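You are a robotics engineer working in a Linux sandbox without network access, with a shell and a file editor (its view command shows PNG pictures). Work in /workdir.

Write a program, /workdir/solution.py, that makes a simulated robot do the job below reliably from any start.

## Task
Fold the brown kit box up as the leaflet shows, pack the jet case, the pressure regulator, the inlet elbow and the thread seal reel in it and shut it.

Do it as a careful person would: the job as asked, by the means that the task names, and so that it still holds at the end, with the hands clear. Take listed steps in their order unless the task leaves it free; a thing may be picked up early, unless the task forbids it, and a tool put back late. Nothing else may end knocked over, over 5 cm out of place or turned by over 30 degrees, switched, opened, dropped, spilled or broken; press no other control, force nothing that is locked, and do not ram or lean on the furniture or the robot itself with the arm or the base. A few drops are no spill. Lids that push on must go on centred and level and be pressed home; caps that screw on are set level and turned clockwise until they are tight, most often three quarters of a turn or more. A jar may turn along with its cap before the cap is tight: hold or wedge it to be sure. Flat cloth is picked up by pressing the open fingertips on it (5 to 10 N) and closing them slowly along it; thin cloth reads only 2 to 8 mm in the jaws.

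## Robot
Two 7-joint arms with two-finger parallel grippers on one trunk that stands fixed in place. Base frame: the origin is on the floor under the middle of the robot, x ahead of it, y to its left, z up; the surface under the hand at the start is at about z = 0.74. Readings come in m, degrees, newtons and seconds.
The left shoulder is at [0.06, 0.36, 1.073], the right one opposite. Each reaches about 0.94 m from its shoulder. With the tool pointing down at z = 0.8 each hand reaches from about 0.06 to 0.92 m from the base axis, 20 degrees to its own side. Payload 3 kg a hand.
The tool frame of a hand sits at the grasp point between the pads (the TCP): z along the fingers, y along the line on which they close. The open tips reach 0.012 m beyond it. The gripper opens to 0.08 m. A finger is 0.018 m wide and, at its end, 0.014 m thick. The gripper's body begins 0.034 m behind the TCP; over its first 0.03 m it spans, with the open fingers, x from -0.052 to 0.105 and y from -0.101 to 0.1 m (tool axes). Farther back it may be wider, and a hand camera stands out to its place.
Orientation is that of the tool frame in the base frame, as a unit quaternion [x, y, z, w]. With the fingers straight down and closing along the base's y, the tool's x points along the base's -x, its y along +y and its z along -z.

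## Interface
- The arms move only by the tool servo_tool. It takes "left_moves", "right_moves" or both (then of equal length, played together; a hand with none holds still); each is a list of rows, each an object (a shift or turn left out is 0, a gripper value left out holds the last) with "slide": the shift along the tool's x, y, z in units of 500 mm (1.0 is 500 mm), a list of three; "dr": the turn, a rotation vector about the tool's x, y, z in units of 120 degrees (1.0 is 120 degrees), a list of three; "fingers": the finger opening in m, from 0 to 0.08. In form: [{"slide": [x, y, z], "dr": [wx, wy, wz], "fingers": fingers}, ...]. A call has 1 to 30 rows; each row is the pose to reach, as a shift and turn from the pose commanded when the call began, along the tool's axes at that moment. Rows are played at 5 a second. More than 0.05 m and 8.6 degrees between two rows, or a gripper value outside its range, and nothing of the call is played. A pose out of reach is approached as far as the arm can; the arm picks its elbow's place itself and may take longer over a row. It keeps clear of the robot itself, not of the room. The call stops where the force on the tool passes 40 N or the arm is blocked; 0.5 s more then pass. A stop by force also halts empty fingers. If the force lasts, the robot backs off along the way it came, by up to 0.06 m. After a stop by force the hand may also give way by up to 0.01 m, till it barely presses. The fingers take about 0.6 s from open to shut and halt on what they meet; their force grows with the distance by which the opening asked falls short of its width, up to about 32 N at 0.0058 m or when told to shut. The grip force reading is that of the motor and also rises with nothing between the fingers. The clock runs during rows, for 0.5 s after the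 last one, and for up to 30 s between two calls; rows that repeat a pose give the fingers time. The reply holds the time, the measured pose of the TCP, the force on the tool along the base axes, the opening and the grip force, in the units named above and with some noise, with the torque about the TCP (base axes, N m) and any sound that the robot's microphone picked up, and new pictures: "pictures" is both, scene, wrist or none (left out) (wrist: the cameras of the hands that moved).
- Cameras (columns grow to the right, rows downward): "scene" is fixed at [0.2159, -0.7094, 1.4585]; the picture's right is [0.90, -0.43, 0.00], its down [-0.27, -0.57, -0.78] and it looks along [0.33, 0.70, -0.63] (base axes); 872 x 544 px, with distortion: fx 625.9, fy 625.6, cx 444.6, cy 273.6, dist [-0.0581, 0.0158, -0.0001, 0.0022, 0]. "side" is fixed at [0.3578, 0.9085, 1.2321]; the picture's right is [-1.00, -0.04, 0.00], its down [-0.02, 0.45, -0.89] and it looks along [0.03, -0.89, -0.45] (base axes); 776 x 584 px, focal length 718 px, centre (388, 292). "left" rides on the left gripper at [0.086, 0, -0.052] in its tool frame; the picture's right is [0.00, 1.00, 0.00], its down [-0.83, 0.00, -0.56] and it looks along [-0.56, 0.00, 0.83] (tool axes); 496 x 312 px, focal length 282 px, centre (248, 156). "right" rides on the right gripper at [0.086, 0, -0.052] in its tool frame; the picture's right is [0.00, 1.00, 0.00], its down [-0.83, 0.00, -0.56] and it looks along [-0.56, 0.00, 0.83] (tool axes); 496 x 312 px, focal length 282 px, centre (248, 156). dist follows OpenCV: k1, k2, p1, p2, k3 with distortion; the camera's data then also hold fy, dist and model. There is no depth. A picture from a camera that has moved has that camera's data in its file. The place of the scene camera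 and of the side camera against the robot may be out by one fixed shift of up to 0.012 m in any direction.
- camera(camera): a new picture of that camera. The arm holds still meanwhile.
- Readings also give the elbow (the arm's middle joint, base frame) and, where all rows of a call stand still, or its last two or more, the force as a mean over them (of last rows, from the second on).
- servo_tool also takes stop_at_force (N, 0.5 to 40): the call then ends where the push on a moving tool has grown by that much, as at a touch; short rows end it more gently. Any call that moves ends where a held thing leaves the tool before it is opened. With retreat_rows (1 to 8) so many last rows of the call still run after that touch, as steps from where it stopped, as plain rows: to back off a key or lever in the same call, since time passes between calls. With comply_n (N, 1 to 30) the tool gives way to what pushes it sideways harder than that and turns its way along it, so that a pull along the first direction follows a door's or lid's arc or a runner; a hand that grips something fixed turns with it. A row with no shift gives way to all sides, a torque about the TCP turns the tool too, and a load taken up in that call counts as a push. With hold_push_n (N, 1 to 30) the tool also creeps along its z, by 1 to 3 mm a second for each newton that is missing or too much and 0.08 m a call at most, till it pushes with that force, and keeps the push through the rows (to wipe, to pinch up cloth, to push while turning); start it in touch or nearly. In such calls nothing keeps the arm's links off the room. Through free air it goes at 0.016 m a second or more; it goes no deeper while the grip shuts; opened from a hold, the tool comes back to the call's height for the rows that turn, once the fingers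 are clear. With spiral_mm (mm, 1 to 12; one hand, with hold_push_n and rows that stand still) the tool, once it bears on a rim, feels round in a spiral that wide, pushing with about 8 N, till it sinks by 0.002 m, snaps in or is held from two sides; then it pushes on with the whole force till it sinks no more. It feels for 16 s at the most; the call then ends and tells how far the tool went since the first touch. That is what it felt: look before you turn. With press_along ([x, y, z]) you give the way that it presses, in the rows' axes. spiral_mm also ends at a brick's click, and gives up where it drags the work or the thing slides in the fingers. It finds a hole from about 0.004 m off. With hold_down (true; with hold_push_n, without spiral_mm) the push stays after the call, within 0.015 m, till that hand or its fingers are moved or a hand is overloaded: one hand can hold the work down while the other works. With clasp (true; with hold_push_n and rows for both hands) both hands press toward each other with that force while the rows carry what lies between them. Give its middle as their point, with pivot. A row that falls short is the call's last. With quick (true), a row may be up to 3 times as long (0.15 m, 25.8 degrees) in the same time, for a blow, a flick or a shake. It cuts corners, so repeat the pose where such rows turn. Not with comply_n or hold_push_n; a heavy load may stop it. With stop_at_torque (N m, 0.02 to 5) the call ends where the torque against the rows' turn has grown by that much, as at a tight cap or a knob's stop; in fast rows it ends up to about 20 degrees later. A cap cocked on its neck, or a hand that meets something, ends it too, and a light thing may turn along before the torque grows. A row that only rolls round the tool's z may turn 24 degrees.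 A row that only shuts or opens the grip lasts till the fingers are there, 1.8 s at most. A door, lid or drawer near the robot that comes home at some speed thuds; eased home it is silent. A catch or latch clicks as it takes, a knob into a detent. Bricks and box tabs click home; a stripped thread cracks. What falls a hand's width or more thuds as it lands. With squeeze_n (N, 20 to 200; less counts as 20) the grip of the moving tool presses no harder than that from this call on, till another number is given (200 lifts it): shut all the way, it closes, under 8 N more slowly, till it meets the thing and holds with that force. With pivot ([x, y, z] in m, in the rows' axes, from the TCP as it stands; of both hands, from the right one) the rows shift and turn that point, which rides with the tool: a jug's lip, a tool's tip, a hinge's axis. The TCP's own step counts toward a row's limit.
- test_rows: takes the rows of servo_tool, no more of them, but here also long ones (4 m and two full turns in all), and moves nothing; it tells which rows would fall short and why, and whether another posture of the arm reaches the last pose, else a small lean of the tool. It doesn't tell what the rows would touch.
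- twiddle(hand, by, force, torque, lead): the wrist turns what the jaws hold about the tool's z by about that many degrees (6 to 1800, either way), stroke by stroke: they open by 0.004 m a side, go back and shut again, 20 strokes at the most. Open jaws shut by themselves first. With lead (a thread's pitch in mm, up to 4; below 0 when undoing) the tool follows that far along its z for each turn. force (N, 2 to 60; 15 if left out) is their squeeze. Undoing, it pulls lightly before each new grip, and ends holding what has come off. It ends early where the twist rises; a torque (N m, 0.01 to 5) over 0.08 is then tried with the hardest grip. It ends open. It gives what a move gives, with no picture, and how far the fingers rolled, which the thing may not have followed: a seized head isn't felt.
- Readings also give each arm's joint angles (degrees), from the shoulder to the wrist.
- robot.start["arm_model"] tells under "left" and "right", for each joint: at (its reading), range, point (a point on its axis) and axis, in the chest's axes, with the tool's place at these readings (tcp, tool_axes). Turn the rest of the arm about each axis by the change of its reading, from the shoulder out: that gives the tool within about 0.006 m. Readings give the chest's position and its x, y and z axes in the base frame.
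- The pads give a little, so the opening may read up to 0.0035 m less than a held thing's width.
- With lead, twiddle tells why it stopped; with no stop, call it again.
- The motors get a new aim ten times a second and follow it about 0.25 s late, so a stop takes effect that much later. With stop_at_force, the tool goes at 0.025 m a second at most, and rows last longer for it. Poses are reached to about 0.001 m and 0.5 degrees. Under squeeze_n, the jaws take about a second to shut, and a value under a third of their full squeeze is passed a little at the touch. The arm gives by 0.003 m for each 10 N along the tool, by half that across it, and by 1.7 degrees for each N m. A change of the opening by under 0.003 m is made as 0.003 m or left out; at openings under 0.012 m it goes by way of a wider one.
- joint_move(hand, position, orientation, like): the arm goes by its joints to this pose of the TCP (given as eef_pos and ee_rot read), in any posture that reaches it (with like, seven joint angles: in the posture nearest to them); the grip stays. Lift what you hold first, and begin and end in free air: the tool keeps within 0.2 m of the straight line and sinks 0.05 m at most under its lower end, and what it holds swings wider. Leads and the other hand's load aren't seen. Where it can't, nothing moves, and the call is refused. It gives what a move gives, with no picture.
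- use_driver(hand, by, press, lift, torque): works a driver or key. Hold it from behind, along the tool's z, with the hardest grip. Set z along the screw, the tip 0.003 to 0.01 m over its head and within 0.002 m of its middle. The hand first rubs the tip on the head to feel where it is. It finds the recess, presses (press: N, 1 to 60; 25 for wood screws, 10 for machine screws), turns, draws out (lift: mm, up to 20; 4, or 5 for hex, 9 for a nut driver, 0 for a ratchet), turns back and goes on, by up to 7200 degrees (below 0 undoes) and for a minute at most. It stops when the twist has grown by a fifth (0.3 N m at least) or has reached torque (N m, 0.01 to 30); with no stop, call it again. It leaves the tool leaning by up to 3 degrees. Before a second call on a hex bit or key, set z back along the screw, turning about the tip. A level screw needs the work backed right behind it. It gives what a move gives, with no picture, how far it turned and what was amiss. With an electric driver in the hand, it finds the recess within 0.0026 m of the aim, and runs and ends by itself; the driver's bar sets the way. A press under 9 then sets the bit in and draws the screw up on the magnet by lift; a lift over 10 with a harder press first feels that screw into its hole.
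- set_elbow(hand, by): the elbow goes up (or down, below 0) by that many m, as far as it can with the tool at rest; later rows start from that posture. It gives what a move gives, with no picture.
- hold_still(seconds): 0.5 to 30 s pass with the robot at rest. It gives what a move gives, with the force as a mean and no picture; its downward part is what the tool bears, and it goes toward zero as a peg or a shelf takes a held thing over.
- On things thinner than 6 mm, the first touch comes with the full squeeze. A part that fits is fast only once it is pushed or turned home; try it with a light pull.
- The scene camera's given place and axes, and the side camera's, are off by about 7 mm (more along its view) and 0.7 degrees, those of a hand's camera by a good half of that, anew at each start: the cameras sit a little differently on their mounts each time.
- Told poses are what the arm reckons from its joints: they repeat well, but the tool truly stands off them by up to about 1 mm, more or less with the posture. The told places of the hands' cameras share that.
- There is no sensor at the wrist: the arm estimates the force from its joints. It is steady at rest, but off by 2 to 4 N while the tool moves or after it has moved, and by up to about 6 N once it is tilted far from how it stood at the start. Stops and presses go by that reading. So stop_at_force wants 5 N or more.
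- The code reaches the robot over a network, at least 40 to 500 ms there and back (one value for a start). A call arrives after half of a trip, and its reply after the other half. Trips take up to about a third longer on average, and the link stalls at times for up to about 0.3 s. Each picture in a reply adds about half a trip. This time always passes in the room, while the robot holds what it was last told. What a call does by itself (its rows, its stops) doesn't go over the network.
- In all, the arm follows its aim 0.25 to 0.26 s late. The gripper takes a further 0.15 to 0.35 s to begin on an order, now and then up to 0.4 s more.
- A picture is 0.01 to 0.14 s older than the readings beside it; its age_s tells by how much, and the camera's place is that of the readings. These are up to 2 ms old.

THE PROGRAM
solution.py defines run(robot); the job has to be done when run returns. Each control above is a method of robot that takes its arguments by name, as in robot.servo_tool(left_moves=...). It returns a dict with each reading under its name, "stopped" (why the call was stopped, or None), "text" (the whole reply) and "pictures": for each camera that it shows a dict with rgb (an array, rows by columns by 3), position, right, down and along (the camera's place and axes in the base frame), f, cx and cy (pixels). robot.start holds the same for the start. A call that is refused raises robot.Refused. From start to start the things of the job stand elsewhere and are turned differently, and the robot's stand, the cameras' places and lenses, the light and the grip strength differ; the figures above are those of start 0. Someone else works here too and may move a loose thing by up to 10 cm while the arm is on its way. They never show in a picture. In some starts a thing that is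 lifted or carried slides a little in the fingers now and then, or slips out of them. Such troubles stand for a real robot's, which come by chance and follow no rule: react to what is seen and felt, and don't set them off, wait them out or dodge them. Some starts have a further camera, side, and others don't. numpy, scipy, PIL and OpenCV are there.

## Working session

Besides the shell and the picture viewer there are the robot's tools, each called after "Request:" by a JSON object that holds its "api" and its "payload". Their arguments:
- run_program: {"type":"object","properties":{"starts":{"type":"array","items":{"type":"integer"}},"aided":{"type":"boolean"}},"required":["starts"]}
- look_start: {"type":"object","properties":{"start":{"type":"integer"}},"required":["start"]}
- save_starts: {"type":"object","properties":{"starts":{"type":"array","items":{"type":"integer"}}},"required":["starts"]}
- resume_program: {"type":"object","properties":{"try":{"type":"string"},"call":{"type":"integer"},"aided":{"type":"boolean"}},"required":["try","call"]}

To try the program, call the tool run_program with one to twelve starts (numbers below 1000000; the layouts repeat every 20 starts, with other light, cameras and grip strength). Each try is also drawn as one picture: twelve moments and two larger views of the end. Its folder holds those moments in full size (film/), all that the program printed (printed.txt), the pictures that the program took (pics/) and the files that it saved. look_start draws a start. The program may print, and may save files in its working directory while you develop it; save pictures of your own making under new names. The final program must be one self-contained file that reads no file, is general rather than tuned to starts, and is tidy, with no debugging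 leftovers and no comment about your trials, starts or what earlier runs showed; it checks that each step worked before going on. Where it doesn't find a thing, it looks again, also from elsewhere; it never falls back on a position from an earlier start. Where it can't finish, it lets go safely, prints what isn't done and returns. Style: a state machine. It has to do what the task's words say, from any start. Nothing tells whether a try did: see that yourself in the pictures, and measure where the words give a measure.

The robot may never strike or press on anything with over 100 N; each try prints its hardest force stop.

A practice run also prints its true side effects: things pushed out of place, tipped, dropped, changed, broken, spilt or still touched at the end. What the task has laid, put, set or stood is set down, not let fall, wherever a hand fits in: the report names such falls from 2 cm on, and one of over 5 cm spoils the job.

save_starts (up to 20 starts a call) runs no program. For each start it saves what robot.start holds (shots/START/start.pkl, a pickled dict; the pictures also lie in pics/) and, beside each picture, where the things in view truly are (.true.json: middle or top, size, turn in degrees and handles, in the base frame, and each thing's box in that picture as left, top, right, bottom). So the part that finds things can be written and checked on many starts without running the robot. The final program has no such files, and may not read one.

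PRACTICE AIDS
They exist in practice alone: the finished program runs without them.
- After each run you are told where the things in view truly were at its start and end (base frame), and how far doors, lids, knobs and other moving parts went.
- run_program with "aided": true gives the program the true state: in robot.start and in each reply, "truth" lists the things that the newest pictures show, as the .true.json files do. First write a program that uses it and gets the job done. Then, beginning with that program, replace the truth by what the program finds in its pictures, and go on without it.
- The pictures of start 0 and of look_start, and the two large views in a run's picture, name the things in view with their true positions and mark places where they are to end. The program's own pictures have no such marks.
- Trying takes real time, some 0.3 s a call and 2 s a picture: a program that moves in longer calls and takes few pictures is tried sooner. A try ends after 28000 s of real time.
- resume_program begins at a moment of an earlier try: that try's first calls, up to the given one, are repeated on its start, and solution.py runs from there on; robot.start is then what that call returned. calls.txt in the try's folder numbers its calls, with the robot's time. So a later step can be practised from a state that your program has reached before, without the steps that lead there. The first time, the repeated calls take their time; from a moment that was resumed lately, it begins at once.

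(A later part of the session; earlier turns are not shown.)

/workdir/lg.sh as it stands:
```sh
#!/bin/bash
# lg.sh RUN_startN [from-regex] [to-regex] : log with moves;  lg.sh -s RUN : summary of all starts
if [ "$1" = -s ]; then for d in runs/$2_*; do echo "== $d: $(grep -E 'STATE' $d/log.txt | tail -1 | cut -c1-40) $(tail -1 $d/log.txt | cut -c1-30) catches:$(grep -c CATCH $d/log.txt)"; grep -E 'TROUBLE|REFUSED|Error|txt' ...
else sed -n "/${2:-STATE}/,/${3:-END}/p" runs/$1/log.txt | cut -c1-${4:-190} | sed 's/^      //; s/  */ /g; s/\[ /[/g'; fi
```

Request:
{"api": "resume_program", "payload": {"try": "047_start3", "call": 215, "aided": true}}

```text
start 3: the program ran to its end; ended at 626 s after 153 calls; force stops 1, the hardest at 40 N; side effects: kit box roll is still touched; kit tape is still touched; picture: runs/052_start3/film.png
truly, at the start (base frame, m): brown kit box middle [0.452, -0.16, 0.741], turned -12.0 degrees; jet case middle [0.412, -0.441, 0.75], turned -152.0 degrees; brown kit box inside top [0.452, -0.159, 0.742], turned -12.0 degrees; pressure regulator middle [0.648, -0.521, 0.751], turned -42.0 degrees; inlet elbow middle [0.393, 0.168, 0.75], turned 80.0 degrees; thread seal reel middle [0.458, 0.314, 0.749], turned 142.0 degrees; brown kit box lid middle [0.494, 0.038, 0.741], turned to 0.0 degrees (shut 90.0, open 0.0); brown kit box right lid wing middle [0.604, 0.018, 0.741], turned to 0.0 degrees (shut 90.0, open 0.0); brown kit box lid flap middle [0.513, 0.131, 0.741], turned to 0.0 degrees (shut 90.0, open 0.0); brown kit box back wall middle [0.473, -0.059, 0.741], turned to -0.0 degrees (shut 90.0, open 0.0); brown kit box left lid wing middle [0.385, 0.064, 0.741], turned to 0.0 degrees (shut 90.0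, open 0.0); brown kit box right back ear middle [0.592, -0.085, 0.741], turned to 0.0 degrees (shut 90.0, open 0.0); leaflet middle [0.754, -0.083, 0.873], turned -87.0 degrees; brown kit box inner wall middle [0.419, -0.316, 0.741], turned to -0.0 degrees (shut 90.0, open 0.0); brown kit box left back ear middle [0.354, -0.034, 0.741], turned to 0.0 degrees (shut 90.0, open 0.0); brown kit box wall top middle [0.424, -0.289, 0.741], turned to -0.0 degrees (shut 90.0, open 0.0)
truly, at the end (base frame, m): brown kit box middle [0.446, -0.043, 0.741], turned 1.0 degrees; jet case middle [0.412, -0.441, 0.75], turned -152.0 degrees; pressure regulator middle [0.648, -0.521, 0.751], turned -42.0 degrees; inlet elbow middle [0.569, 0.39, 0.75], turned 90.0 degrees; brown kit box wall top middle [0.448, -0.119, 0.792], turned to 94.3 degrees (shut 90.0, open 0.0); brown kit box front wall middle [0.448, -0.122, 0.767], turned to 89.5 degrees (shut 90.0, open 0.0); brown kit box inner wall middle [0.448, -0.116, 0.766], turned to 84.8 degrees (shut 90.0, open 0.0); brown kit box left front ear middle [0.381, -0.121, 0.767], turned to 89.6 degrees (shut 90.0, open 0.0); brown kit box lid flap middle [0.438, 0.253, 0.745], turned to 10.1 degrees (shut 90.0, open 0.0); brown kit box left side middle [0.349, -0.046, 0.767], turned to 89.7 degrees (shut 90.0, open 0.0); brown kit box right side middle [0.542, -0.041, 0.767], turned to 89.7 degrees (shut 90.0, open 0.0); brown kit box left back ear middle [0.375, 0.035, 0.767], turned to 78.9 degrees (shut 90.0, open 0.0); brown kit box right back ear middle [0.513, 0.039, 0.767], turned to 79.2 degrees (shut 90.0, open 0.0); brown kit box lid middle [0.441, 0.159, 0.741], turned to 0.1 degrees (shut 90.0, open 0.0); brown kit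 box left lid wing middle [0.351, 0.16, 0.761], turned to 97.7 degrees (shut 90.0, open 0.0); brown kit box right lid wing middle [0.53, 0.165, 0.761], turned to 97.3 degrees (shut 90.0, open 0.0)
truly, parts that move: brown kit box lid turns from 90 (shut) to 0 (open) degrees: 0 at the start, -16.8 to 79.9 on the way, 0.1 at the end; brown kit box right lid wing turns from 90 (shut) to 0 (open) degrees: 0 at the start, 0 to 170.9 on the way, 97.3 at the end; brown kit box lid flap turns from 90 (shut) to 0 (open) degrees: 0 at the start, -6.5 to 91.1 on the way, 10.1 at the end; brown kit box back wall turns from 90 (shut) to 0 (open) degrees: -0 at the start, -3.1 to 0.6 on the way, -1 at the end; brown kit box left lid wing turns from 90 (shut) to 0 (open) degrees: 0 at the start, 0 to 172 on the way, 97.7 at the end; brown kit box right back ear turns from 90 (shut) to 0 (open) degrees: 0 at the start, 0 to 79.7 on the way, 79.2 at the end; brown kit box inner wall turns from 90 (shut) to 0 (open) degrees: -0 at the start, -0 to 107.7 on the way, 84.8 at the end; brown kit box left back ear turns from 90 (shut) to 0 (open) degrees: 0 at the start, 0 to 79.7 on the way, 78.9 at the end
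stopped by harness ['flap']
```

```bash
cd /workdir && ./lg.sh 052_start3 'txt.*click' END 200 | sed -E 's/ Sf=[^ ]+//; s/ Sn=[^ ]+//; s/ E[fn][FB]=[^ ]+//g'
```

```text
#224 t374 txt ['heard: click, click']
#226 t377 s r [0.9 -75.8 29.6] F[-1.3 1.2 -1.2] w29.8 q[79 31 -38 141 32 23 12]
#227 t381 s r [0.4 -77.4 96. ] F[0.6 -0.1 0. ] w80.0 q[49 12 -22 146 88 38 -144]
#228 t385 s r [0.2 -76.3 67.4] F[-6.9 0.7 32.8] w80.0 q[48 18 -21 144 93 40 -148] WT=94 IW=85
#229 t387 s r [0.2 -200.8 182.2] F[-0.5 0.5 -1. ] w0.0 q[35 -11 -20 156 -7 34 -69]
#230 t387 fit n166 sh0.000 (0.437,-0.049,1.0) err(-0.2,-1.5,-0.0) tilt0 front=86 top=90/94 inner=90/85
#230 t387 STATE back_wall
#231 t392 s l [-14.6 260. 153.6] F[0.3 0.5 1.6] w0.0 q[18 -8 4 160 24 25 -19]
#231 t392 s r [-14.2 -170.6 174.6] F[-0.2 -0.2 -1.4] w0.0 q[35 -10 -14 157 -5 33 -44]
#232 t394 s l [-19.8 279.9 170.8] F[0.6 -0.2 1. ] w0.0 q[16 -12 4 160 2 32 -40]
#232 t394 s r [-19.6 -160.5 171.7] F[-1.1 1. 0.1] w0.0 q[34 -10 -12 158 -4 32 -35]
#236 t394 fit n336 sh0.000 (0.435,-0.047,0.9) err(-1.3,-1.1,-0.1) tilt0 front=86/90 top=88/94 inner=91/85 flap=-2/0
#237 t400 s r [-11.9 71. 120.8] F[-1.7 -0.8 -0.4] w79.8 q[48 15 0 136 74 20 29]
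#238 t402 s r [-9.9 153.6 46. ] F[-1.9 0.4 0.5] w79.8 q[46 33 5 120 104 23 41]
#239 t405 s r [-9.5 153.7 17.3] F[-5.4 -4.6 21.9] w79.8 q[48 38 4 118 107 24 37]
#240 t407 s l [0.2 329.9 141.4] F[0.8 -0.1 1.7] w0.0 q[16 -7 -4 160 -1 26 -77]
#242 t407 fit n139 sh0.000 (0.436,-0.046,1.0) err(-0.1,-0.2,-0.0) tilt0 front=86 top=88/94 inner=91/85
#243 t411 s l [50.2 297.5 25.2] F[0.3 0.5 2.2] w60.3 q[15 22 0 147 12 10 4]
#244 t413 s l [50.5 294.8 13.9] F[-0.6 5.2 6. ] w61.0 q[16 24 0 146 12 9 5]
#245 t415 s l [50.4 288.4 13.6] F[1. 10.7 6.9] w61.8 q[17 25 0 146 12 9 6]
#246 t416 s l [50.8 287.7 13.8] F[0.6 17.2 7.6] w62.6 q[18 25 0 146 12 9 6]
#247 t417 s l [51.3 286.6 13.7] F[1.5 19. 7.5] w62.7 q[18 25 0 146 12 9 7]
#248 t418 s l [51.7 285.5 13.8] F[2.6 20.9 7.1] w63.0 q[18 25 0 146 12 9 7]
#249 t418 s l [51.7 285.5 13.8] F[2.8 20.6 7. ] w63.0 q[18 25 0 146 12 9 7]
#250 t423 s l [50. 294.9 61.6] F[1.6 -0.2 0.6] w60.3 q[17 16 -1 149 11 15 6] LF=9
#251 t426 s l [-0. 329.6 141.9] F[1.7 0.2 -0.1] w0.0 q[15 -6 -3 160 0 26 -77]
#253 t426 fit n135 sh0.000 (0.436,-0.048,0.6) err(-0.5,-0.0,-0.4) tilt0 front=86 top=88/94 inner=91/85 flap=8/9
#254 t430 s l [50.9 296.7 25.6] F[1.5 1.4 1.2] w60.2 q[17 22 0 147 15 10 2]
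#255 t432 s l [50.3 294.9 13.8] F[-0.6 5.4 8. ] w60.8 q[18 25 -1 146 15 9 3]
#256 t434 s l [50.6 288.4 13.8] F[-0.9 8.3 8.7] w61.1 q[19 25 -1 146 15 9 4]
#257 t435 s l [50.6 287.6 13.9] F[-0.9 14.9 9.3] w62.1 q[19 25 -1 146 15 9 4]
#258 t436 s l [50.7 286.9 13.8] F[0.9 20.8 9.5] w62.9 q[20 25 -2 146 15 9 5]
#259 t437 s l [51. 286. 13.8] F[4.5 21.3 5.2] w63.0 q[20 25 -2 146 15 9 5]
#260 t438 s l [51.1 285.6 13.8] F[2.6 22.9 9.5] w63.2 q[20 25 -2 146 15 9 5]
#261 t442 s l [50. 295.6 61.3] F[0.8 -0.3 1.4] w60.2 q[20 16 -3 149 13 15 4] LF=31
#262 t445 s l [0.1 329.7 141.8] F[0.7 0.9 0.5] w0.0 q[17 -6 -5 160 -1 26 -77]
#264 t445 fit n136 sh0.000 (0.436,-0.049,0.5) err(-0.3,-0.5,0.5) tilt0 front=86 top=88/94 inner=91/85 flap=29/31
#265 t450 s l [50.2 296.5 16.6] F[0.4 0.3 1.6] w60.2 q[16 24 0 146 14 9 4]
#266 t453 s l [49.9 247.1 45. ] F[0.6 3.4 1.4] w60.6 q[18 20 2 145 5 14 16] LF=91
#267 t454 s l [50.7 276.2 30.3] F[0.5 1.6 0.8] w29.8 q[19 22 -1 146 3 12 16] LF=69
#268 t456 s l [50.7 276.4 30.8] F[1.2 2.2 2.2] w2.2 q[19 22 -1 146 3 12 16] LF=90
#269 t460 s r [-3.8 -54.4 120.4] F[-0.5 0.1 -0.9] w79.8 q[34 8 -4 147 84 34 -72]
#270 t462 s r [0.5 -128.7 129.7] F[-1.1 1.1 -0.2] w79.8 q[27 3 -8 152 75 38 -138]
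#271 t464 s r [-0.1 -76.7 95.7] F[-0.1 1.1 1.4] w79.8 q[30 11 -4 147 86 34 -143]
#272 t467 s r [0.8 -76.8 67.6] F[-6.3 -2.7 23.4] w79.8 q[33 16 -7 145 91 36 -148]
#273 t471 s l [49.9 79.3 230.2] F[3. 2.5 0.9] w2.2 q[40 9 0 122 -9 56 46] B[0.437, -0.042, 0.759]1.0 LF=-6 L=80
#275 t476 s l [50.3 260.7 134. ] F[1.3 1.4 4.9] w2.2 q[25 5 -9 147 54 31 -31] B[0.437, -0.04, 0.748]1.0 LF=24 L=46
#276 t477 s l [50.3 259.8 133.7] F[1.1 -0. 2.6] w49.9 q[25 5 -9 147 53 32 -30] B[0.438, -0.041, 0.753]1.0 LF=21 L=36
#277 t478 s l [49.8 284.4 187.4] F[0.8 1.5 1.3] w49.9 q[23 -4 -12 149 41 37 -22]
#278 t482 s l [0.4 309.9 251.5] F[1.8 1. 0.6] w0.0 q[26 -22 -11 154 -6 48 -70] BW=-3
#280 t482 fit n157 sh0.001 (0.437,-0.045,0.7) err(-1.0,-3.9,-0.3) tilt10 front=86/89 top=88/94 inner=91/85 back=39/-3 lid=-1/35 flap=27/21
#280 t482 STATE wings
#281 t487 s l [0.4 272.2 228.4] F[0.8 0.3 2.5] w79.8 q[20 -18 -7 157 34 40 5] B[0.438, -0.04, 0.756]1.0
#282 t490 s l [0.1 248.3 192.5] F[1.5 1.1 3.6] w79.8 q[19 -10 -6 156 63 44 51]
#283 t497 s l [0.3 309.1 16.9] F[-6.4 -0.3 35.3] w79.8 q[15 24 -10 146 85 45 16] LF=13 L=-17
#284 t500 s r [-0.6 -21.2 146. ] F[-0.6 -1.6 -1.4] w79.8 q[37 6 -3 145 81 32 -129] B[0.438, -0.045, 0.743]1.0 LF=2 L=-3
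#285 t502 s r [-0.3 -81.4 252.7] F[0. 0.5 0.3] w0.0 q[28 -12 4 144 1 47 -60] BW=-1
#287 t502 fit n225 sh0.000 (0.437,-0.045,0.9) err(-0.9,-0.0,-0.1) tilt2 front=86/90 top=88/94 inner=91/85 lid=0/-3 flap=0/2
#288 t504 s r [39.6 89. 172.6] F[-0.3 0.7 -0.5] w0.0 q[35 18 10 120 -4 42 -43]
#290 t504 fit n87 sh0.000 (0.435,-0.045,0.6) err(-2.9,-0.1,-0.4) tilt1 front=86 top=88/94 inner=91/85 lid=0/-3 flap=0/2 Wf=2/0
#291 t507 s r [103.8 206.8 26.1] F[0.4 0.9 -1.2] w80.0 q[42 53 7 84 -6 44 -40]
#292 t510 s r [100.3 207.1 13.8] F[1.9 0.4 3.9] w79.8 q[42 54 7 84 -6 43 -40] LF=-0 L=0
#293 t511 s r [95.7 206.5 14.3] F[9.1 4.1 -0.7] w80.0 q[42 53 7 86 -7 42 -39]
#294 t512 s r [95.2 206. 14.5] F[12.9 2.1 -0.6] w80.2 q[42 53 7 86 -7 41 -39] B[0.435, -0.045, 0.741]0.0
#295 t513 s r [93.8 204.9 14.9] F[15.2 2.5 -0.7] w80.2 q[42 53 6 87 -7 41 -39] B[0.432, -0.045, 0.741]0.0 RLW=2
#296 t514 s r [93. 204.4 15.2] F[16.7 2.4 -1.1] w80.2 q[42 52 6 87 -7 41 -39]
#297 t518 s r [102.6 207.1 61.7] F[-0.6 2.1 0.1] w80.0 q[41 49 8 86 -6 47 -40] RLW=11
#298 t521 s r [40.4 89.8 172. ] F[-0.2 2.3 0.5] w0.0 q[35 18 10 120 -4 42 -43]
#300 t521 fit n109 sh0.000 (0.430,-0.045,-0.3) err(-1.3,-0.3,-0.3) tilt0 front=86 top=88/94 inner=91/85 Wf=10/11
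#301 t524 s r [103.2 208.4 26.8] F[-0.7 1.4 0.1] w79.5 q[42 53 7 85 -6 44 -39]
#302 t526 s r [99.5 208.5 13.9] F[-0.2 0.7 1.9] w79.5 q[42 54 7 85 -7 43 -39]
#303 t527 s r [94.9 207.9 15.4] F[5.2 3.9 0.8] w80.0 q[42 53 7 86 -7 42 -38] RLW=13
#304 t528 s r [94.8 208. 16.9] F[7.8 3.1 2.6] w80.0 q[42 53 7 87 -7 42 -38]
#305 t529 s r [93.9 207.6 18.3] F[13.9 3.7 3. ] w80.0 q[42 52 7 87 -7 41 -38] RLW=17
#306 t530 s r [93.5 207.4 18.2] F[15.5 3.3 3.7] w80.2 q[42 52 7 88 -7 41 -38]
#307 t534 s r [101.7 208.2 62.1] F[0.2 -0.1 0.1] w79.5 q[41 49 8 86 -6 47 -39] LF=2 RLW=32 L=-3
#308 t536 s r [40. 89.7 173.2] F[-0.4 -0.4 -1. ] w0.0 q[36 17 8 121 -4 42 -43]
#310 t536 fit n84 sh0.000 (0.429,-0.045,-0.5) err(-1.3,-0.2,0.5) tilt1 front=86 top=88/94 inner=91/85 lid=0/-3 flap=0/2 Wf=27/32
#311 t539 s r [103.6 208.3 17.2] F[0.1 0.4 -0.6] w80.0 q[41 54 8 85 -7 43 -39]
#312 t542 s r [54.1 207.8 46.1] F[3.5 -0.8 1. ] w80.0 q[44 45 7 96 -6 40 -36] RLW=91
#313 t544 s r [25.9 208.4 30.1] F[1.6 -1. 3.4] w79.8 q[46 45 8 100 -6 37 -34] LF=-0 L=0 RLW=153
#314 t545 s r [23.4 207.9 27.8] F[3.8 1.2 0.5] w80.0 q[46 45 8 100 -7 37 -33] RLW=159
#315 t546 s r [22.8 207.8 26.8] F[2.5 1.4 1.9] w80.0 q[46 45 8 100 -7 36 -33]
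#316 t546 s r [22.7 208.4 24.5] F[1.5 1.4 2.9] w80.0 q[46 45 7 100 -7 36 -33] RLW=164
#317 t547 s r [22.6 207.8 22.4] F[-1.1 1.7 3. ] w79.8 q[46 45 7 100 -7 36 -33] RLW=168
#318 t548 s r [22.8 208. 20.7] F[-1.5 0.8 3. ] w79.8 q[46 46 7 100 -7 36 -33] RLW=171
#320 t552 s r [78.1 207.5 77.4] F[-0.6 1.5 -0.8] w80.0 q[42 44 8 92 -6 45 -37] RLW=97
#321 t553 s r [40.3 89.5 172.7] F[0.4 3. 0.7] w0.0 q[35 17 9 122 -4 42 -42]
#323 t553 fit n120 sh0.000 (0.431,-0.045,-0.1) err(-0.2,0.3,-0.1) tilt0 front=86 top=88/94 inner=91/85 Wf=96/97
#324 t555 s r [-39.8 90. 172.7] F[1.1 1.9 0.1] w0.0 q[38 10 12 132 -4 38 -37]
#326 t555 fit n126 sh0.000 (0.430,-0.046,-0.3) err(-0.7,-0.6,-0.3) tilt0 front=86 top=88/94 inner=91/85 Wf=96/97 Wn=2/0
#327 t558 s r [-102.5 207.9 26.6] F[0.5 -1.1 -0.5] w80.0 q[54 37 8 117 -15 27 -16]
#328 t560 s r [-97.8 207.9 13.8] F[-1.6 0.8 2.1] w80.0 q[54 39 8 116 -15 26 -16]
#329 t562 s r [-94.1 207.9 13.6] F[-10. -0.2 3.7] w80.0 q[53 39 8 115 -15 26 -17]
#330 t563 s r [-92.6 207.6 13.7] F[-13.1 0.3 4.6] w80.0 q[53 39 8 115 -15 26 -17] B[0.435, -0.045, 0.741]0.0
#331 t564 s r [-91.4 207.6 13.8] F[-15.3 -0.9 5.2] w80.0 q[53 39 8 115 -15 26 -18]
#332 t564 s r [-90.1 207.6 13.8] F[-15.7 -2.4 4.6] w80.0 q[52 39 8 115 -15 27 -18] B[0.439, -0.044, 0.741]1.0
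#333 t569 s r [-100.8 207.7 62.3] F[-0.7 1.1 0.2] w80.0 q[52 32 10 118 -14 30 -16] B[0.442, -0.043, 0.741]1.0 LLW=10
#334 t570 s r [-39.5 90.2 172.8] F[-1.1 0.2 -0.5] w0.0 q[38 10 13 132 -4 38 -36]
#336 t570 fit n123 sh0.000 (0.441,-0.044,1.0) err(-1.3,-1.5,-0.0) tilt0 front=86 top=88/94 inner=91/85 Wf=97/97 Wn=11/10
#337 t573 s r [-102.2 208. 26.3] F[-0.9 0.7 0. ] w79.8 q[53 37 8 117 -15 26 -18]
#338 t576 s r [-98.7 208.4 14. ] F[-1.5 3.1 1.6] w80.0 q[53 39 8 116 -15 26 -18]
#339 t577 s r [-93.8 207.6 13.8] F[-9.1 0.4 3.9] w80.0 q[52 39 9 115 -15 26 -19]
#340 t578 s r [-93.5 207.6 13.8] F[-14.9 -1.1 3.6] w80.0 q[52 39 9 115 -15 26 -19]
#341 t579 s r [-92.6 207.8 13.8] F[-17.1 -2.7 4.6] w80.2 q[52 39 9 115 -15 26 -19]
#342 t580 s r [-92.2 207.8 13.8] F[-17.5 -2.6 4.9] w80.2 q[52 39 9 115 -15 26 -20]
#343 t580 s r [-92. 207.5 13.8] F[-18. -2.6 4.9] w80.2 q[52 39 9 115 -15 26 -20] B[0.445, -0.043, 0.741]1.0
#344 t585 s r [-101.2 207.9 61.6] F[0.9 2. 0.3] w79.8 q[52 32 10 118 -14 30 -19] LLW=31 L=-3
#345 t587 s r [-38.3 89.6 173. ] F[0.2 1. 0.4] w0.0 q[37 10 13 131 -4 38 -38]
#347 t587 fit n110 sh0.000 (0.444,-0.043,1.3) err(-2.4,0.0,-0.7) tilt1 front=86 top=88/94 inner=91 lid=0/-3 flap=0/2 Wf=95/97 Wn=31/31
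#348 t589 s r [-102. 207.9 18.5] F[-1. 0.4 -0.2] w79.7 q[52 38 9 116 -16 26 -18]
#349 t592 s r [-52.5 207.9 45.6] F[-4.9 1.8 1. ] w80.0 q[48 38 10 111 -14 31 -23] LLW=91
#350 t594 s r [-24.7 207.8 29.6] F[-3.9 1.3 2.9] w80.0 q[46 42 10 107 -15 32 -26] L=0 LLW=153
#351 t595 s r [-21.3 208.5 28.9] F[-3.5 1.2 1.8] w80.0 q[46 42 10 106 -15 32 -26] LLW=157
#352 t596 s r [-20.5 207.9 26.5] F[-0.9 1.6 3.1] w79.7 q[46 42 10 106 -15 32 -26] LLW=161
#353 t597 s r [-20.3 208.1 24.9] F[-0.4 1. 3.1] w79.5 q[46 42 10 106 -15 32 -26] LLW=165
#354 t598 s r [-20.8 208. 22.6] F[0.8 0.7 3.7] w79.5 q[46 43 9 106 -15 31 -26] LLW=168
#355 t598 s r [-21.1 207.5 20.1] F[0.8 1.3 4.4] w79.5 q[46 43 9 106 -15 31 -26] LLW=172
#357 t602 s r [-76.6 206.9 76.8] F[-0.2 0.7 -0.8] w79.7 q[48 32 12 116 -14 33 -21] LLW=98
#358 t604 s r [-39.3 89.3 172.6] F[-1.2 -0.2 -0.5] w0.0 q[35 11 15 131 -5 38 -38]
#360 t604 fit n119 sh0.000 (0.444,-0.044,1.2) err(-1.4,-0.6,0.2) tilt0 front=86 top=88/94 inner=91/85 Wf=97/97 Wn=99/98
#360 t604 STATE flap
#361 t606 s r [0.9 -77.6 96. ] F[-1.3 -0.8 -0.2] w79.5 q[-1 14 27 145 80 29 -141]
#362 t609 s r [1. -76.3 67.6] F[-3.8 -1. 22.7] w79.5 q[0 20 27 143 83 26 -146]
#363 t613 s l [0.4 253.3 166.3] F[0.6 1.1 2.4] w79.8 q[20 -5 -8 155 67 42 47] LF=10
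#364 t617 s l [0.3 288.5 218.6] F[1.1 0.9 2.6] w0.0 q[19 -17 -6 157 23 38 -20]
#365 t620 s l [-0.4 309.8 251.5] F[1.5 0.3 1.6] w0.0 q[22 -21 -9 154 -4 48 -72]
#367 t620 fit n218 sh0.000 (0.445,-0.041,1.5) err(-0.0,2.4,-0.5) tilt0 front=86/90 top=88/94 inner=91/85 lid=-2 flap=18/10 Wf=98/97 Wn=98/98
#368 t626 s l [0.6 352.6 99.7] F[0.8 2.4 5.3] w60.3 q[18 27 -37 143 77 91 -79]
#368 t626 txt ['stopped in row 23 (left hand): the force on the tool passed its limit at 40 N (the readings are from after the stop); the commanded pose is now the measured one']
#368 t626 TROUBLE flap stopped in row 23 (left hand): the force on the tool passed its limit at 40 N (the readings are from after the stop); the commanded pose is now the measured one ['flap', 'travel
#368 t626 END
```

View /workdir/runs/052_start3/film.png

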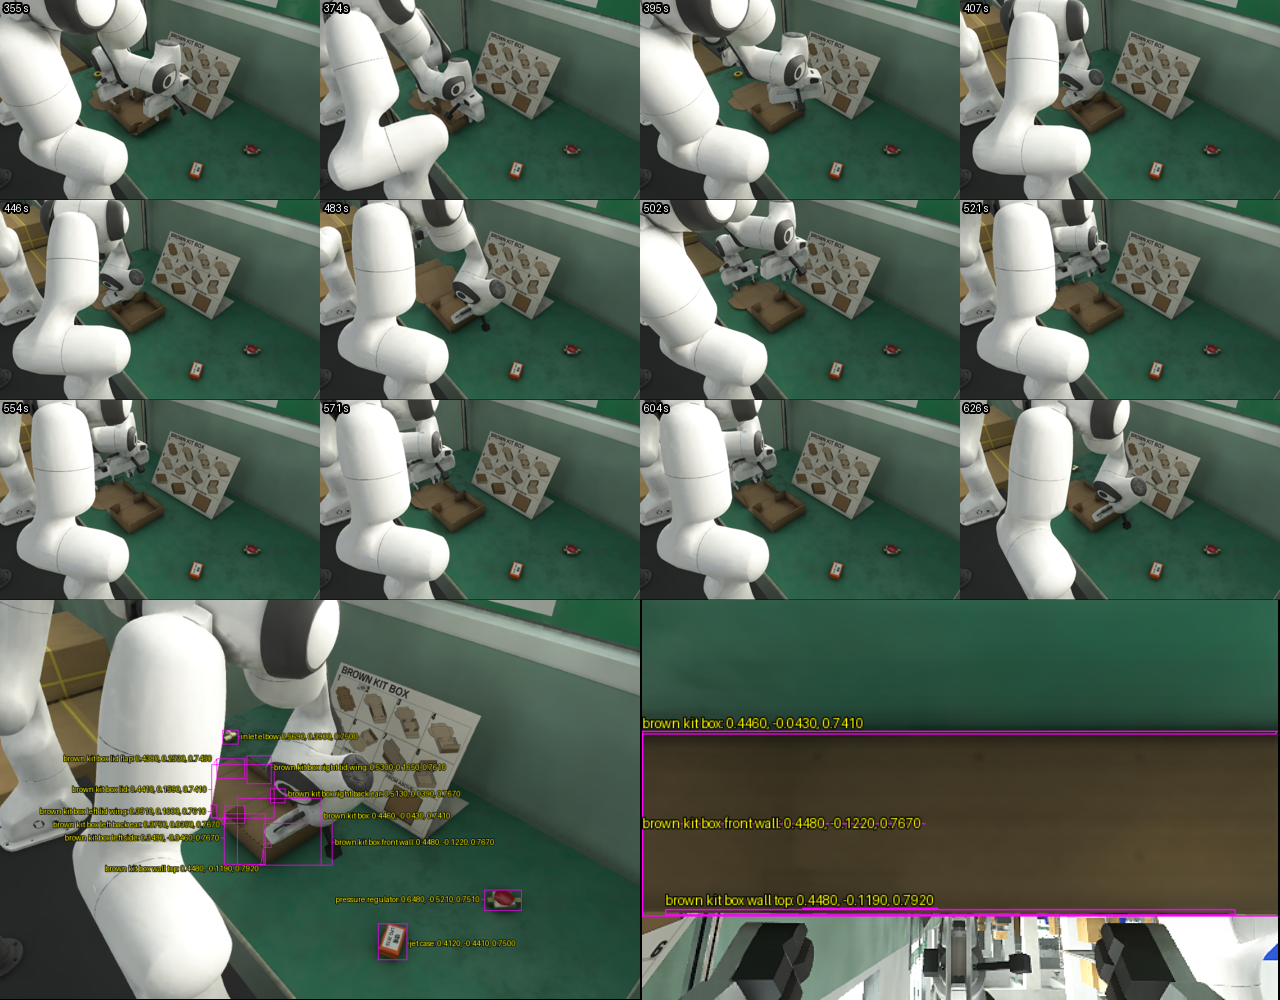

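```bash
cd /workdir; cat f10.py; cat f11.py; cat f12.py; cat runs/039_start13/printed.txt | cut -c1-230 | head -50
```

```text
DOWN=frame(-Z,-X)
def lidpt(T,BW,s,n=0):
    return V(0,0.078+0.051*cs(BW)[0]+s*cs(T)[0]-n*cs(T)[1],0.001+0.051*cs(BW)[1]+s*cs(T)[1]+n*cs(T)[0])
def lift(b,h,hinge,out,L,cam,name,w=0.08,a1=50):
    hinge=V(*hinge); out=V(*out)
    R=rot(np.cross(Z,out),np.degrees(0.0025/w))@frame(-Z,cam)
    sg=np.sign(R[:,1]@out); off=(0,w/2*sg,TIP)
    P=lambda u,z,st=0.04: b.at(hinge+out*u+Z*(z+0.0005),R,off)+(w,st)
    r=L-0.005
    b.go(h,P(L+0.007,0.09),P(L+0.007,0.01)); b.sync(h)
    for k in range(3):
        b.go(h,P(L+0.007,0.003,0.01),P(L+0.007,-0.001,0.001),P(r+0.001,-0.001,0.002),*[P(r*cs(a)[0],r*cs(a)[1],0.01) for a in np.linspace(0,a1,int(a1/5)+1)],log=True)
        A=b.see('s',(h,))
        if A.get(name,0)>30: break
        b.go(h,P(L+0.007,0.04))
    return P
def run(robot):
    b=Bot(robot); b.setbox((0.559,-0.032),21); h='left'
    RR=rot(X,40)@frame(-Z,Y); off=(-0.0088,0,TIP)
    print(b.last['left_joint angles'],b.last['right_joint angles'])
    b.go('right',b.at((0,-0.15,0.17),DOWN)); b.go(h,b.at((0,0.27,0.2),DOWN)); print(b.last['left_joint angles'])
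    try: home(b,h,b.at((0,0.27,0.2),DOWN))
    except robot.Refused as e: print(e)
    b.go('right',b.at((0,0.12,0.13),RR))
    hold(b,'right',(-0.01,0.155,0.002),RR,off,0.009)
    P=lift(b,'left',(0.05,0.2762,0),(0,1,0),0.043,-X,'FL',0.06,45)
    b.go(h,*[P(r*cs(a)[0],r*cs(a)[1],0.01) for a,r in ((50,0.039),(58,0.0395),(66,0.04),(75,0.04))],log=True); b.see('75',('left',))
    b.go(h,P(0.02,0.05,0.01),P(0.05,0.04,0.02),P(0.05,0.012,0.02)); b.see('let',('left',))
    b.go(h,*[P(0.043*cs(a)[0],0.043*cs(a)[1]-0.012+0.001,0.01) for a in (30,40,50,60,70,80,90)],log=True); b.see('hook',('left',))
    def G(T,t,g,n=0.03,st=0.02,ds=0.0):
        return b.at(lidpt(T,T,0.1472+ds)+rot(X,t)@V(0,0,n)+0.05*X,rot(X,t)@DOWN,(0,0,0))+(g,st)
    b.go(h,P(0.001,0.02),G(0,0,0.03,st=0.02)); b.go(h,G(0,0,0.0),log=True); b.see('pinch',('left',))
    if b.last['left_gripper_width']<0.001: return
    b.by('right',[0,0,0.1]); b.go('right',b.at((0,-0.15,0.2),frame(-Z,Y))); home(b,'right',b.at((0,-0.15,0.2),frame(-Z,-Y)),(20,20,5,120,0,40,-80))
    hold(b,'right',(0,-0.076,0.053),rot(X,38)@frame(-Z,-Y),(0.0088,0,TIP),0.008)
    b.go(h,*[G(T,t,0.0,ds=0.002) for T,t in ((10,5),(20,5),(30,5),(40,5),(50,10),(60,10),(70,10),(80,10),(88,10))],log=True); b.wait(1); b.see(88,('scene','side'))
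    b.go(h,*[G(T,t,0.0,ds=0.001) for T,t in ((75,10),(60,15),(45,30),(30,45))],log=True); b.wait(1); b.see(30,('scene','side'))
    b.go(h,G(30,10,0.0),G(30,0,0.0)); b.go(h,G(30,0,0.05)); b.go(h,G(30,0,0.05,0.09)); b.see('rel',('scene','side'))
    def Q(T,BW,s,p,st=0.015,d=0):
        return b.at(lidpt(T,BW,s,d-0.001),rot(X,-p)@frame(-Z,Y),(-0.0088,0,TIP))+(0.07,st)
    b.go(h,b.at((0,0.33,0.22),frame(-Z,Y))+(0.07,),Q(20,20,0.22,45,0.04),Q(20,20,0.14,45,0.02)); b.see('under',('scene',))
    b.go(h,*[Q(T,T,s,p) for T,s,p in ((35,0.135,45),(50,0.13,45))],log=True); A=b.see('50',('scene','side'))
    if A.get('LID',0)>25: return
    b.go(h,*[Q(T,T,s,45) for T,s in ((65,0.125),(80,0.115),(88,0.09),(92,0.065))],log=True); b.see('90',('scene','side'))
    b.go(h,*[Q(T,90,0.055,p) for T,p in ((102,45),(110,45),(120,45),(130,40))],log=True); b.see(130,('scene','side'))
    H=lambda y,z,p=15,st=0.01: b.at((0,y,z),rot(X,p)@frame(-Z,-Y),(-0.0088,0,TIP))+(0.08,st)
    b.by('right',[0,0,0.012]); b.go('right',H(-0.125,0.07,30,0.03),H(-0.125,0.062))
    b.go(h,*[Q(T,90,0.055,p,0.006) for T,p in ((140,40),(150,38),(156,38))],log=True); b.see(156,('scene','right'))
DOWN=frame(-Z,-X)
def lidpt(T,BW,s,n=0):
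    return V(0,0.078+0.051*cs(BW)[0]+s*cs(T)[0]-n*cs(T)[1],0.001+0.051*cs(BW)[1]+s*cs(T)[1]+n*cs(T)[0])
def run(robot):
    b=Bot(robot); b.setbox((0.564,-0.031),21)
    b.by('right',[0,0,0.1]); b.go('right',b.at((0,-0.25,0.2),frame(-Z,-Y))); b.go('left',b.at((0,0.35,0.22),DOWN))
    W=lambda x,y,z,yaw,g=None,st=0.04: (V(x,y,0.74+z+TIP),rot(Z,yaw)@DOWN,g,st)
    for h,c,yaw,w,slot in (('right',(0.357,-0.238),70,0.036,(-0.042,-0.028)),('right',(0.691,-0.398),-10,0.04,(0.04,-0.028)),('left',(0.355,0.31),-20,0.042,(-0.04,0.028)),('left',(0.546,0.339),20,0.05,(0.035,0.026))):
        b.go(h,W(*c,0.16,yaw,0.07)); b.go(h,W(*c,0.08,yaw)); b.see('item',(h,))
        b.go(h,W(*c,0.008,yaw)); b.grip(h,0.0,log=True); b.go(h,W(*c,0.2,yaw)); b.wait(1); print(b.F(h))
        b.go(h,b.at((*slot,0.2),DOWN),b.at((*slot,0.03),DOWN),b.at((*slot,0.0115),DOWN)+(None,0.006),log=True); b.grip(h,w+0.008); b.by(h,[0,0,0.12]); b.see('placed',(h,))
        if slot[0]>0: b.go(h,b.at((0,-0.25 if h=='right' else 0.2,0.22),DOWN))
    h='left'; b.see('packed',('scene',),upd=True)
    b.go('right',b.at((0,-0.15,0.2),frame(-Z,-Y)))
    hold(b,'right',(0,-0.076,0.053),rot(X,38)@frame(-Z,-Y),(0.0088,0,TIP),0.008)
    def Q(T,BW,s,p,st=0.015,d=0):
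        return b.at(lidpt(T,BW,s,d-0.001),rot(X,-p)@frame(-Z,Y),(-0.0088,0,TIP))+(0.07,st)
    b.go(h,b.at((0,0.33,0.22),frame(-Z,Y))+(0.07,),Q(20,20,0.22,45,0.04),Q(20,20,0.14,45,0.02)); b.see('under',('scene',))
    b.go(h,*[Q(T,T,s,p) for T,s,p in ((35,0.135,45),(50,0.13,45))],log=True); A=b.see('50',('scene','side'))
    if A.get('LID',0)>25: return
    b.go(h,*[Q(T,T,s,45) for T,s in ((65,0.125),(80,0.115),(88,0.09),(92,0.075))],log=True); b.see('90',('scene','side'))
    b.go(h,*[Q(T,90,0.07,p) for T,p in ((102,45),(110,45),(120,45),(134,40))],log=True); b.see(134,('scene','side'))
DOWN=frame(-Z,-X)
def lidpt(T,BW,s,n=0):
    return V(0,0.078+0.051*cs(BW)[0]+s*cs(T)[0]-n*cs(T)[1],0.001+0.051*cs(BW)[1]+s*cs(T)[1]+n*cs(T)[0])
def run(robot):
    b=Bot(robot); b.setbox((0.563,-0.032),20); h='left'
    def Q(T,BW,s,p,st=0.015,d=0):
        return b.at(lidpt(T,BW,s,d-0.001),rot(X,-p)@frame(-Z,Y),(-0.0088,0,TIP))+(0.07,st)
    H=lambda y,z,p=15,st=0.01: b.at((0,y,z),rot(X,p)@frame(-Z,-Y),(-0.0088,0,TIP))+(0.08,st)
    b.by('right',[0,0,0.014]); b.go('right',H(-0.125,0.08,30,0.03),H(-0.125,0.08)); b.sync('right'); b.see('free',('scene',))
    b.go(h,*[Q(T,90,0.07,p,0.006) for T,p in ((140,40),(150,38),(157,38))],log=True); b.see(157,('scene','right'),upd=True)
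    b.go('right',H(-0.10,0.075),H(-0.091,0.073),H(-0.087,0.068),H(-0.082,0.064),log=True); b.see('t1',('scene','right'))
    b.go('right',H(-0.076,0.0615),H(-0.069,0.061),H(-0.063,0.061),log=True); b.see('t2',('scene','right'))
    b.path(left=[Q(163,90,0.07,38,0.003),Q(167,90,0.07,38,0.003)],right=[H(-0.065,0.061),H(-0.069,0.061)],log=True); b.see(167,('scene','right'))
    b.go('right',H(-0.1,0.075),H(-0.2,0.12,15,0.04)); b.see('away',('scene',))
    b.go(h,Q(172,90,0.07,25,0.004),Q(180,90,0.07,15,0.004),log=True); b.see('press',('scene','side'))
    b.by(h,[0,0,0.008],step=0.002); b.see('up',('scene',))
    b.by(h,[0,0,0.02],step=0.004); b.see('up',('scene',))
    b.by(h,[0,0.1,0.12],step=0.02); b.see('end',('scene','side')); b.wait(15); b.see('end',('scene','side'))
#6 item t358 ([0.564, -0.031, 0.741], 21.0, 0) BW=28 FL=56 FW=89 LBE=85 LID=1 LS=90 LW=98 RBE=84 RW=89 WT=88
  r err [-1.2  2.  -6.5] 0.4 F [ 0.2 -0.7  1.9] w 0.0355
[-1.3  0.4  0.6]
  r err [-0.4  0.5 -4.9] 1.0 F [-3.  -1.9  7. ] w 0.0355
#14 placed t371 ([0.565, -0.035, 0.741], 22.0, 0) BW=28 FL=56 FW=89 IW=91 LBE=85 LS=90 LW=98 RBE=84 RS=90 WT=88
#17 item t375 ([0.565, -0.035, 0.741], 22.0, 0) BW=28 FL=56 FW=89 LBE=85 LID=1 LW=98 RBE=84 RW=89 WT=88
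  r err [-4.   0.  -7.4] 0.6 F [ 0.7 -0.3  3.3] w 0.0398
[-0.7 -0.2  0.5]
  r err [-0.3  0.6 -4.8] 0.6 F [-2.   0.2  8.1] w 0.0398
#25 placed t388 ([0.567, -0.037, 0.741], 21.0, 0) BW=28 FL=56 FW=89 IW=91 LBE=85 LS=90 RBE=84 RS=90 RW=89 WT=88
#29 item t394 ([0.567, -0.037, 0.741], 21.0, 0) BW=28 FL=56 FW=89 IW=91 LID=1 LS=90 LW=98 RW=89 WT=88
  l err [0.2 0.  0.7] 0.3 F [ 1.  -1.5 -0.9] w 0.0421
[ 0.9  0.5 -2.5]
  l err [-0.1  0.   0.4] 0.3 F [-0.3 -1.2 -0.1] w 0.0421
#37 placed t407 ([0.562, -0.032, 0.741], 20.0, 0) BW=26 FW=89 IW=91 LBE=84 LFE=90 LS=90 LW=98 RBE=84 RS=90 WT=88
#40 item t411 ([0.562, -0.032, 0.741], 20.0, 0) BW=26 FL=56 FW=89 IW=91 LID=1 LW=98 RBE=84 RW=89 WT=88
  l err [-0.3  0.1 -0.2] 0.4 F [1.3 0.5 0.2] w 0.0491
[ 0.7 -0.6 -0.3]
  l err [ 1.1 -1.7 11.3] 1.8 F [-3.8  6.3 23.6] w 0.0491
#48 placed t424 ([0.562, -0.032, 0.741], 20.0, 0) BW=26 FW=89 IW=91 LBE=85 LID=1 LS=90 RBE=84 RS=90 RW=89 WT=88
#50 packed t426 ([0.562, -0.032, 0.741], 20.0, 0) BW=26 FL=56 FW=89 IW=91 LBE=85 LID=1 LW=98 RBE=84 RW=89 WT=88
  r err [-0.  -0.   8.1] 0.3 F [-5.6 -0.5 24.5] w 0.0796
#55 under t438 ([0.563, -0.032, 0.741], 20.0, 0) FL=56 FW=89 IW=91 LBE=84 LID=1 LS=90 LW=98 RS=90 RW=89 WT=88
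  l err [ 0.1 -0.4  0.2] 0.5 F [-0.5 -0.4  0.1] w 0.0702
#58 50 t440 ([0.563, -0.032, 0.741], 20.0, 0) BW=48 FL=55 FW=89 IW=91 LID=4 LS=90 LW=98 RS=89 RW=89 WT=88
  l err [-0.2  0.6  0. ] 0.2 F [-1.   1.1 -0.5] w 0.0702
#61 90 t444 ([0.563, -0.032, 0.741], 20.0, 0) BW=87 FL=55 FW=89 IW=91 LBE=89 LID=8 LW=98 RBE=89 RW=89 WT=88
  l err [ 0.4  0.7 -0.4] 0.3 F [-1.7  2.1  1.7] w 0.0698
#64 134 t445 ([0.563, -0.032, 0.741], 20.0, 0) BW=90 FL=55 FW=89 IW=91 LBE=90 LID=43 LW=98 RBE=90 RW=89 WT=88
```

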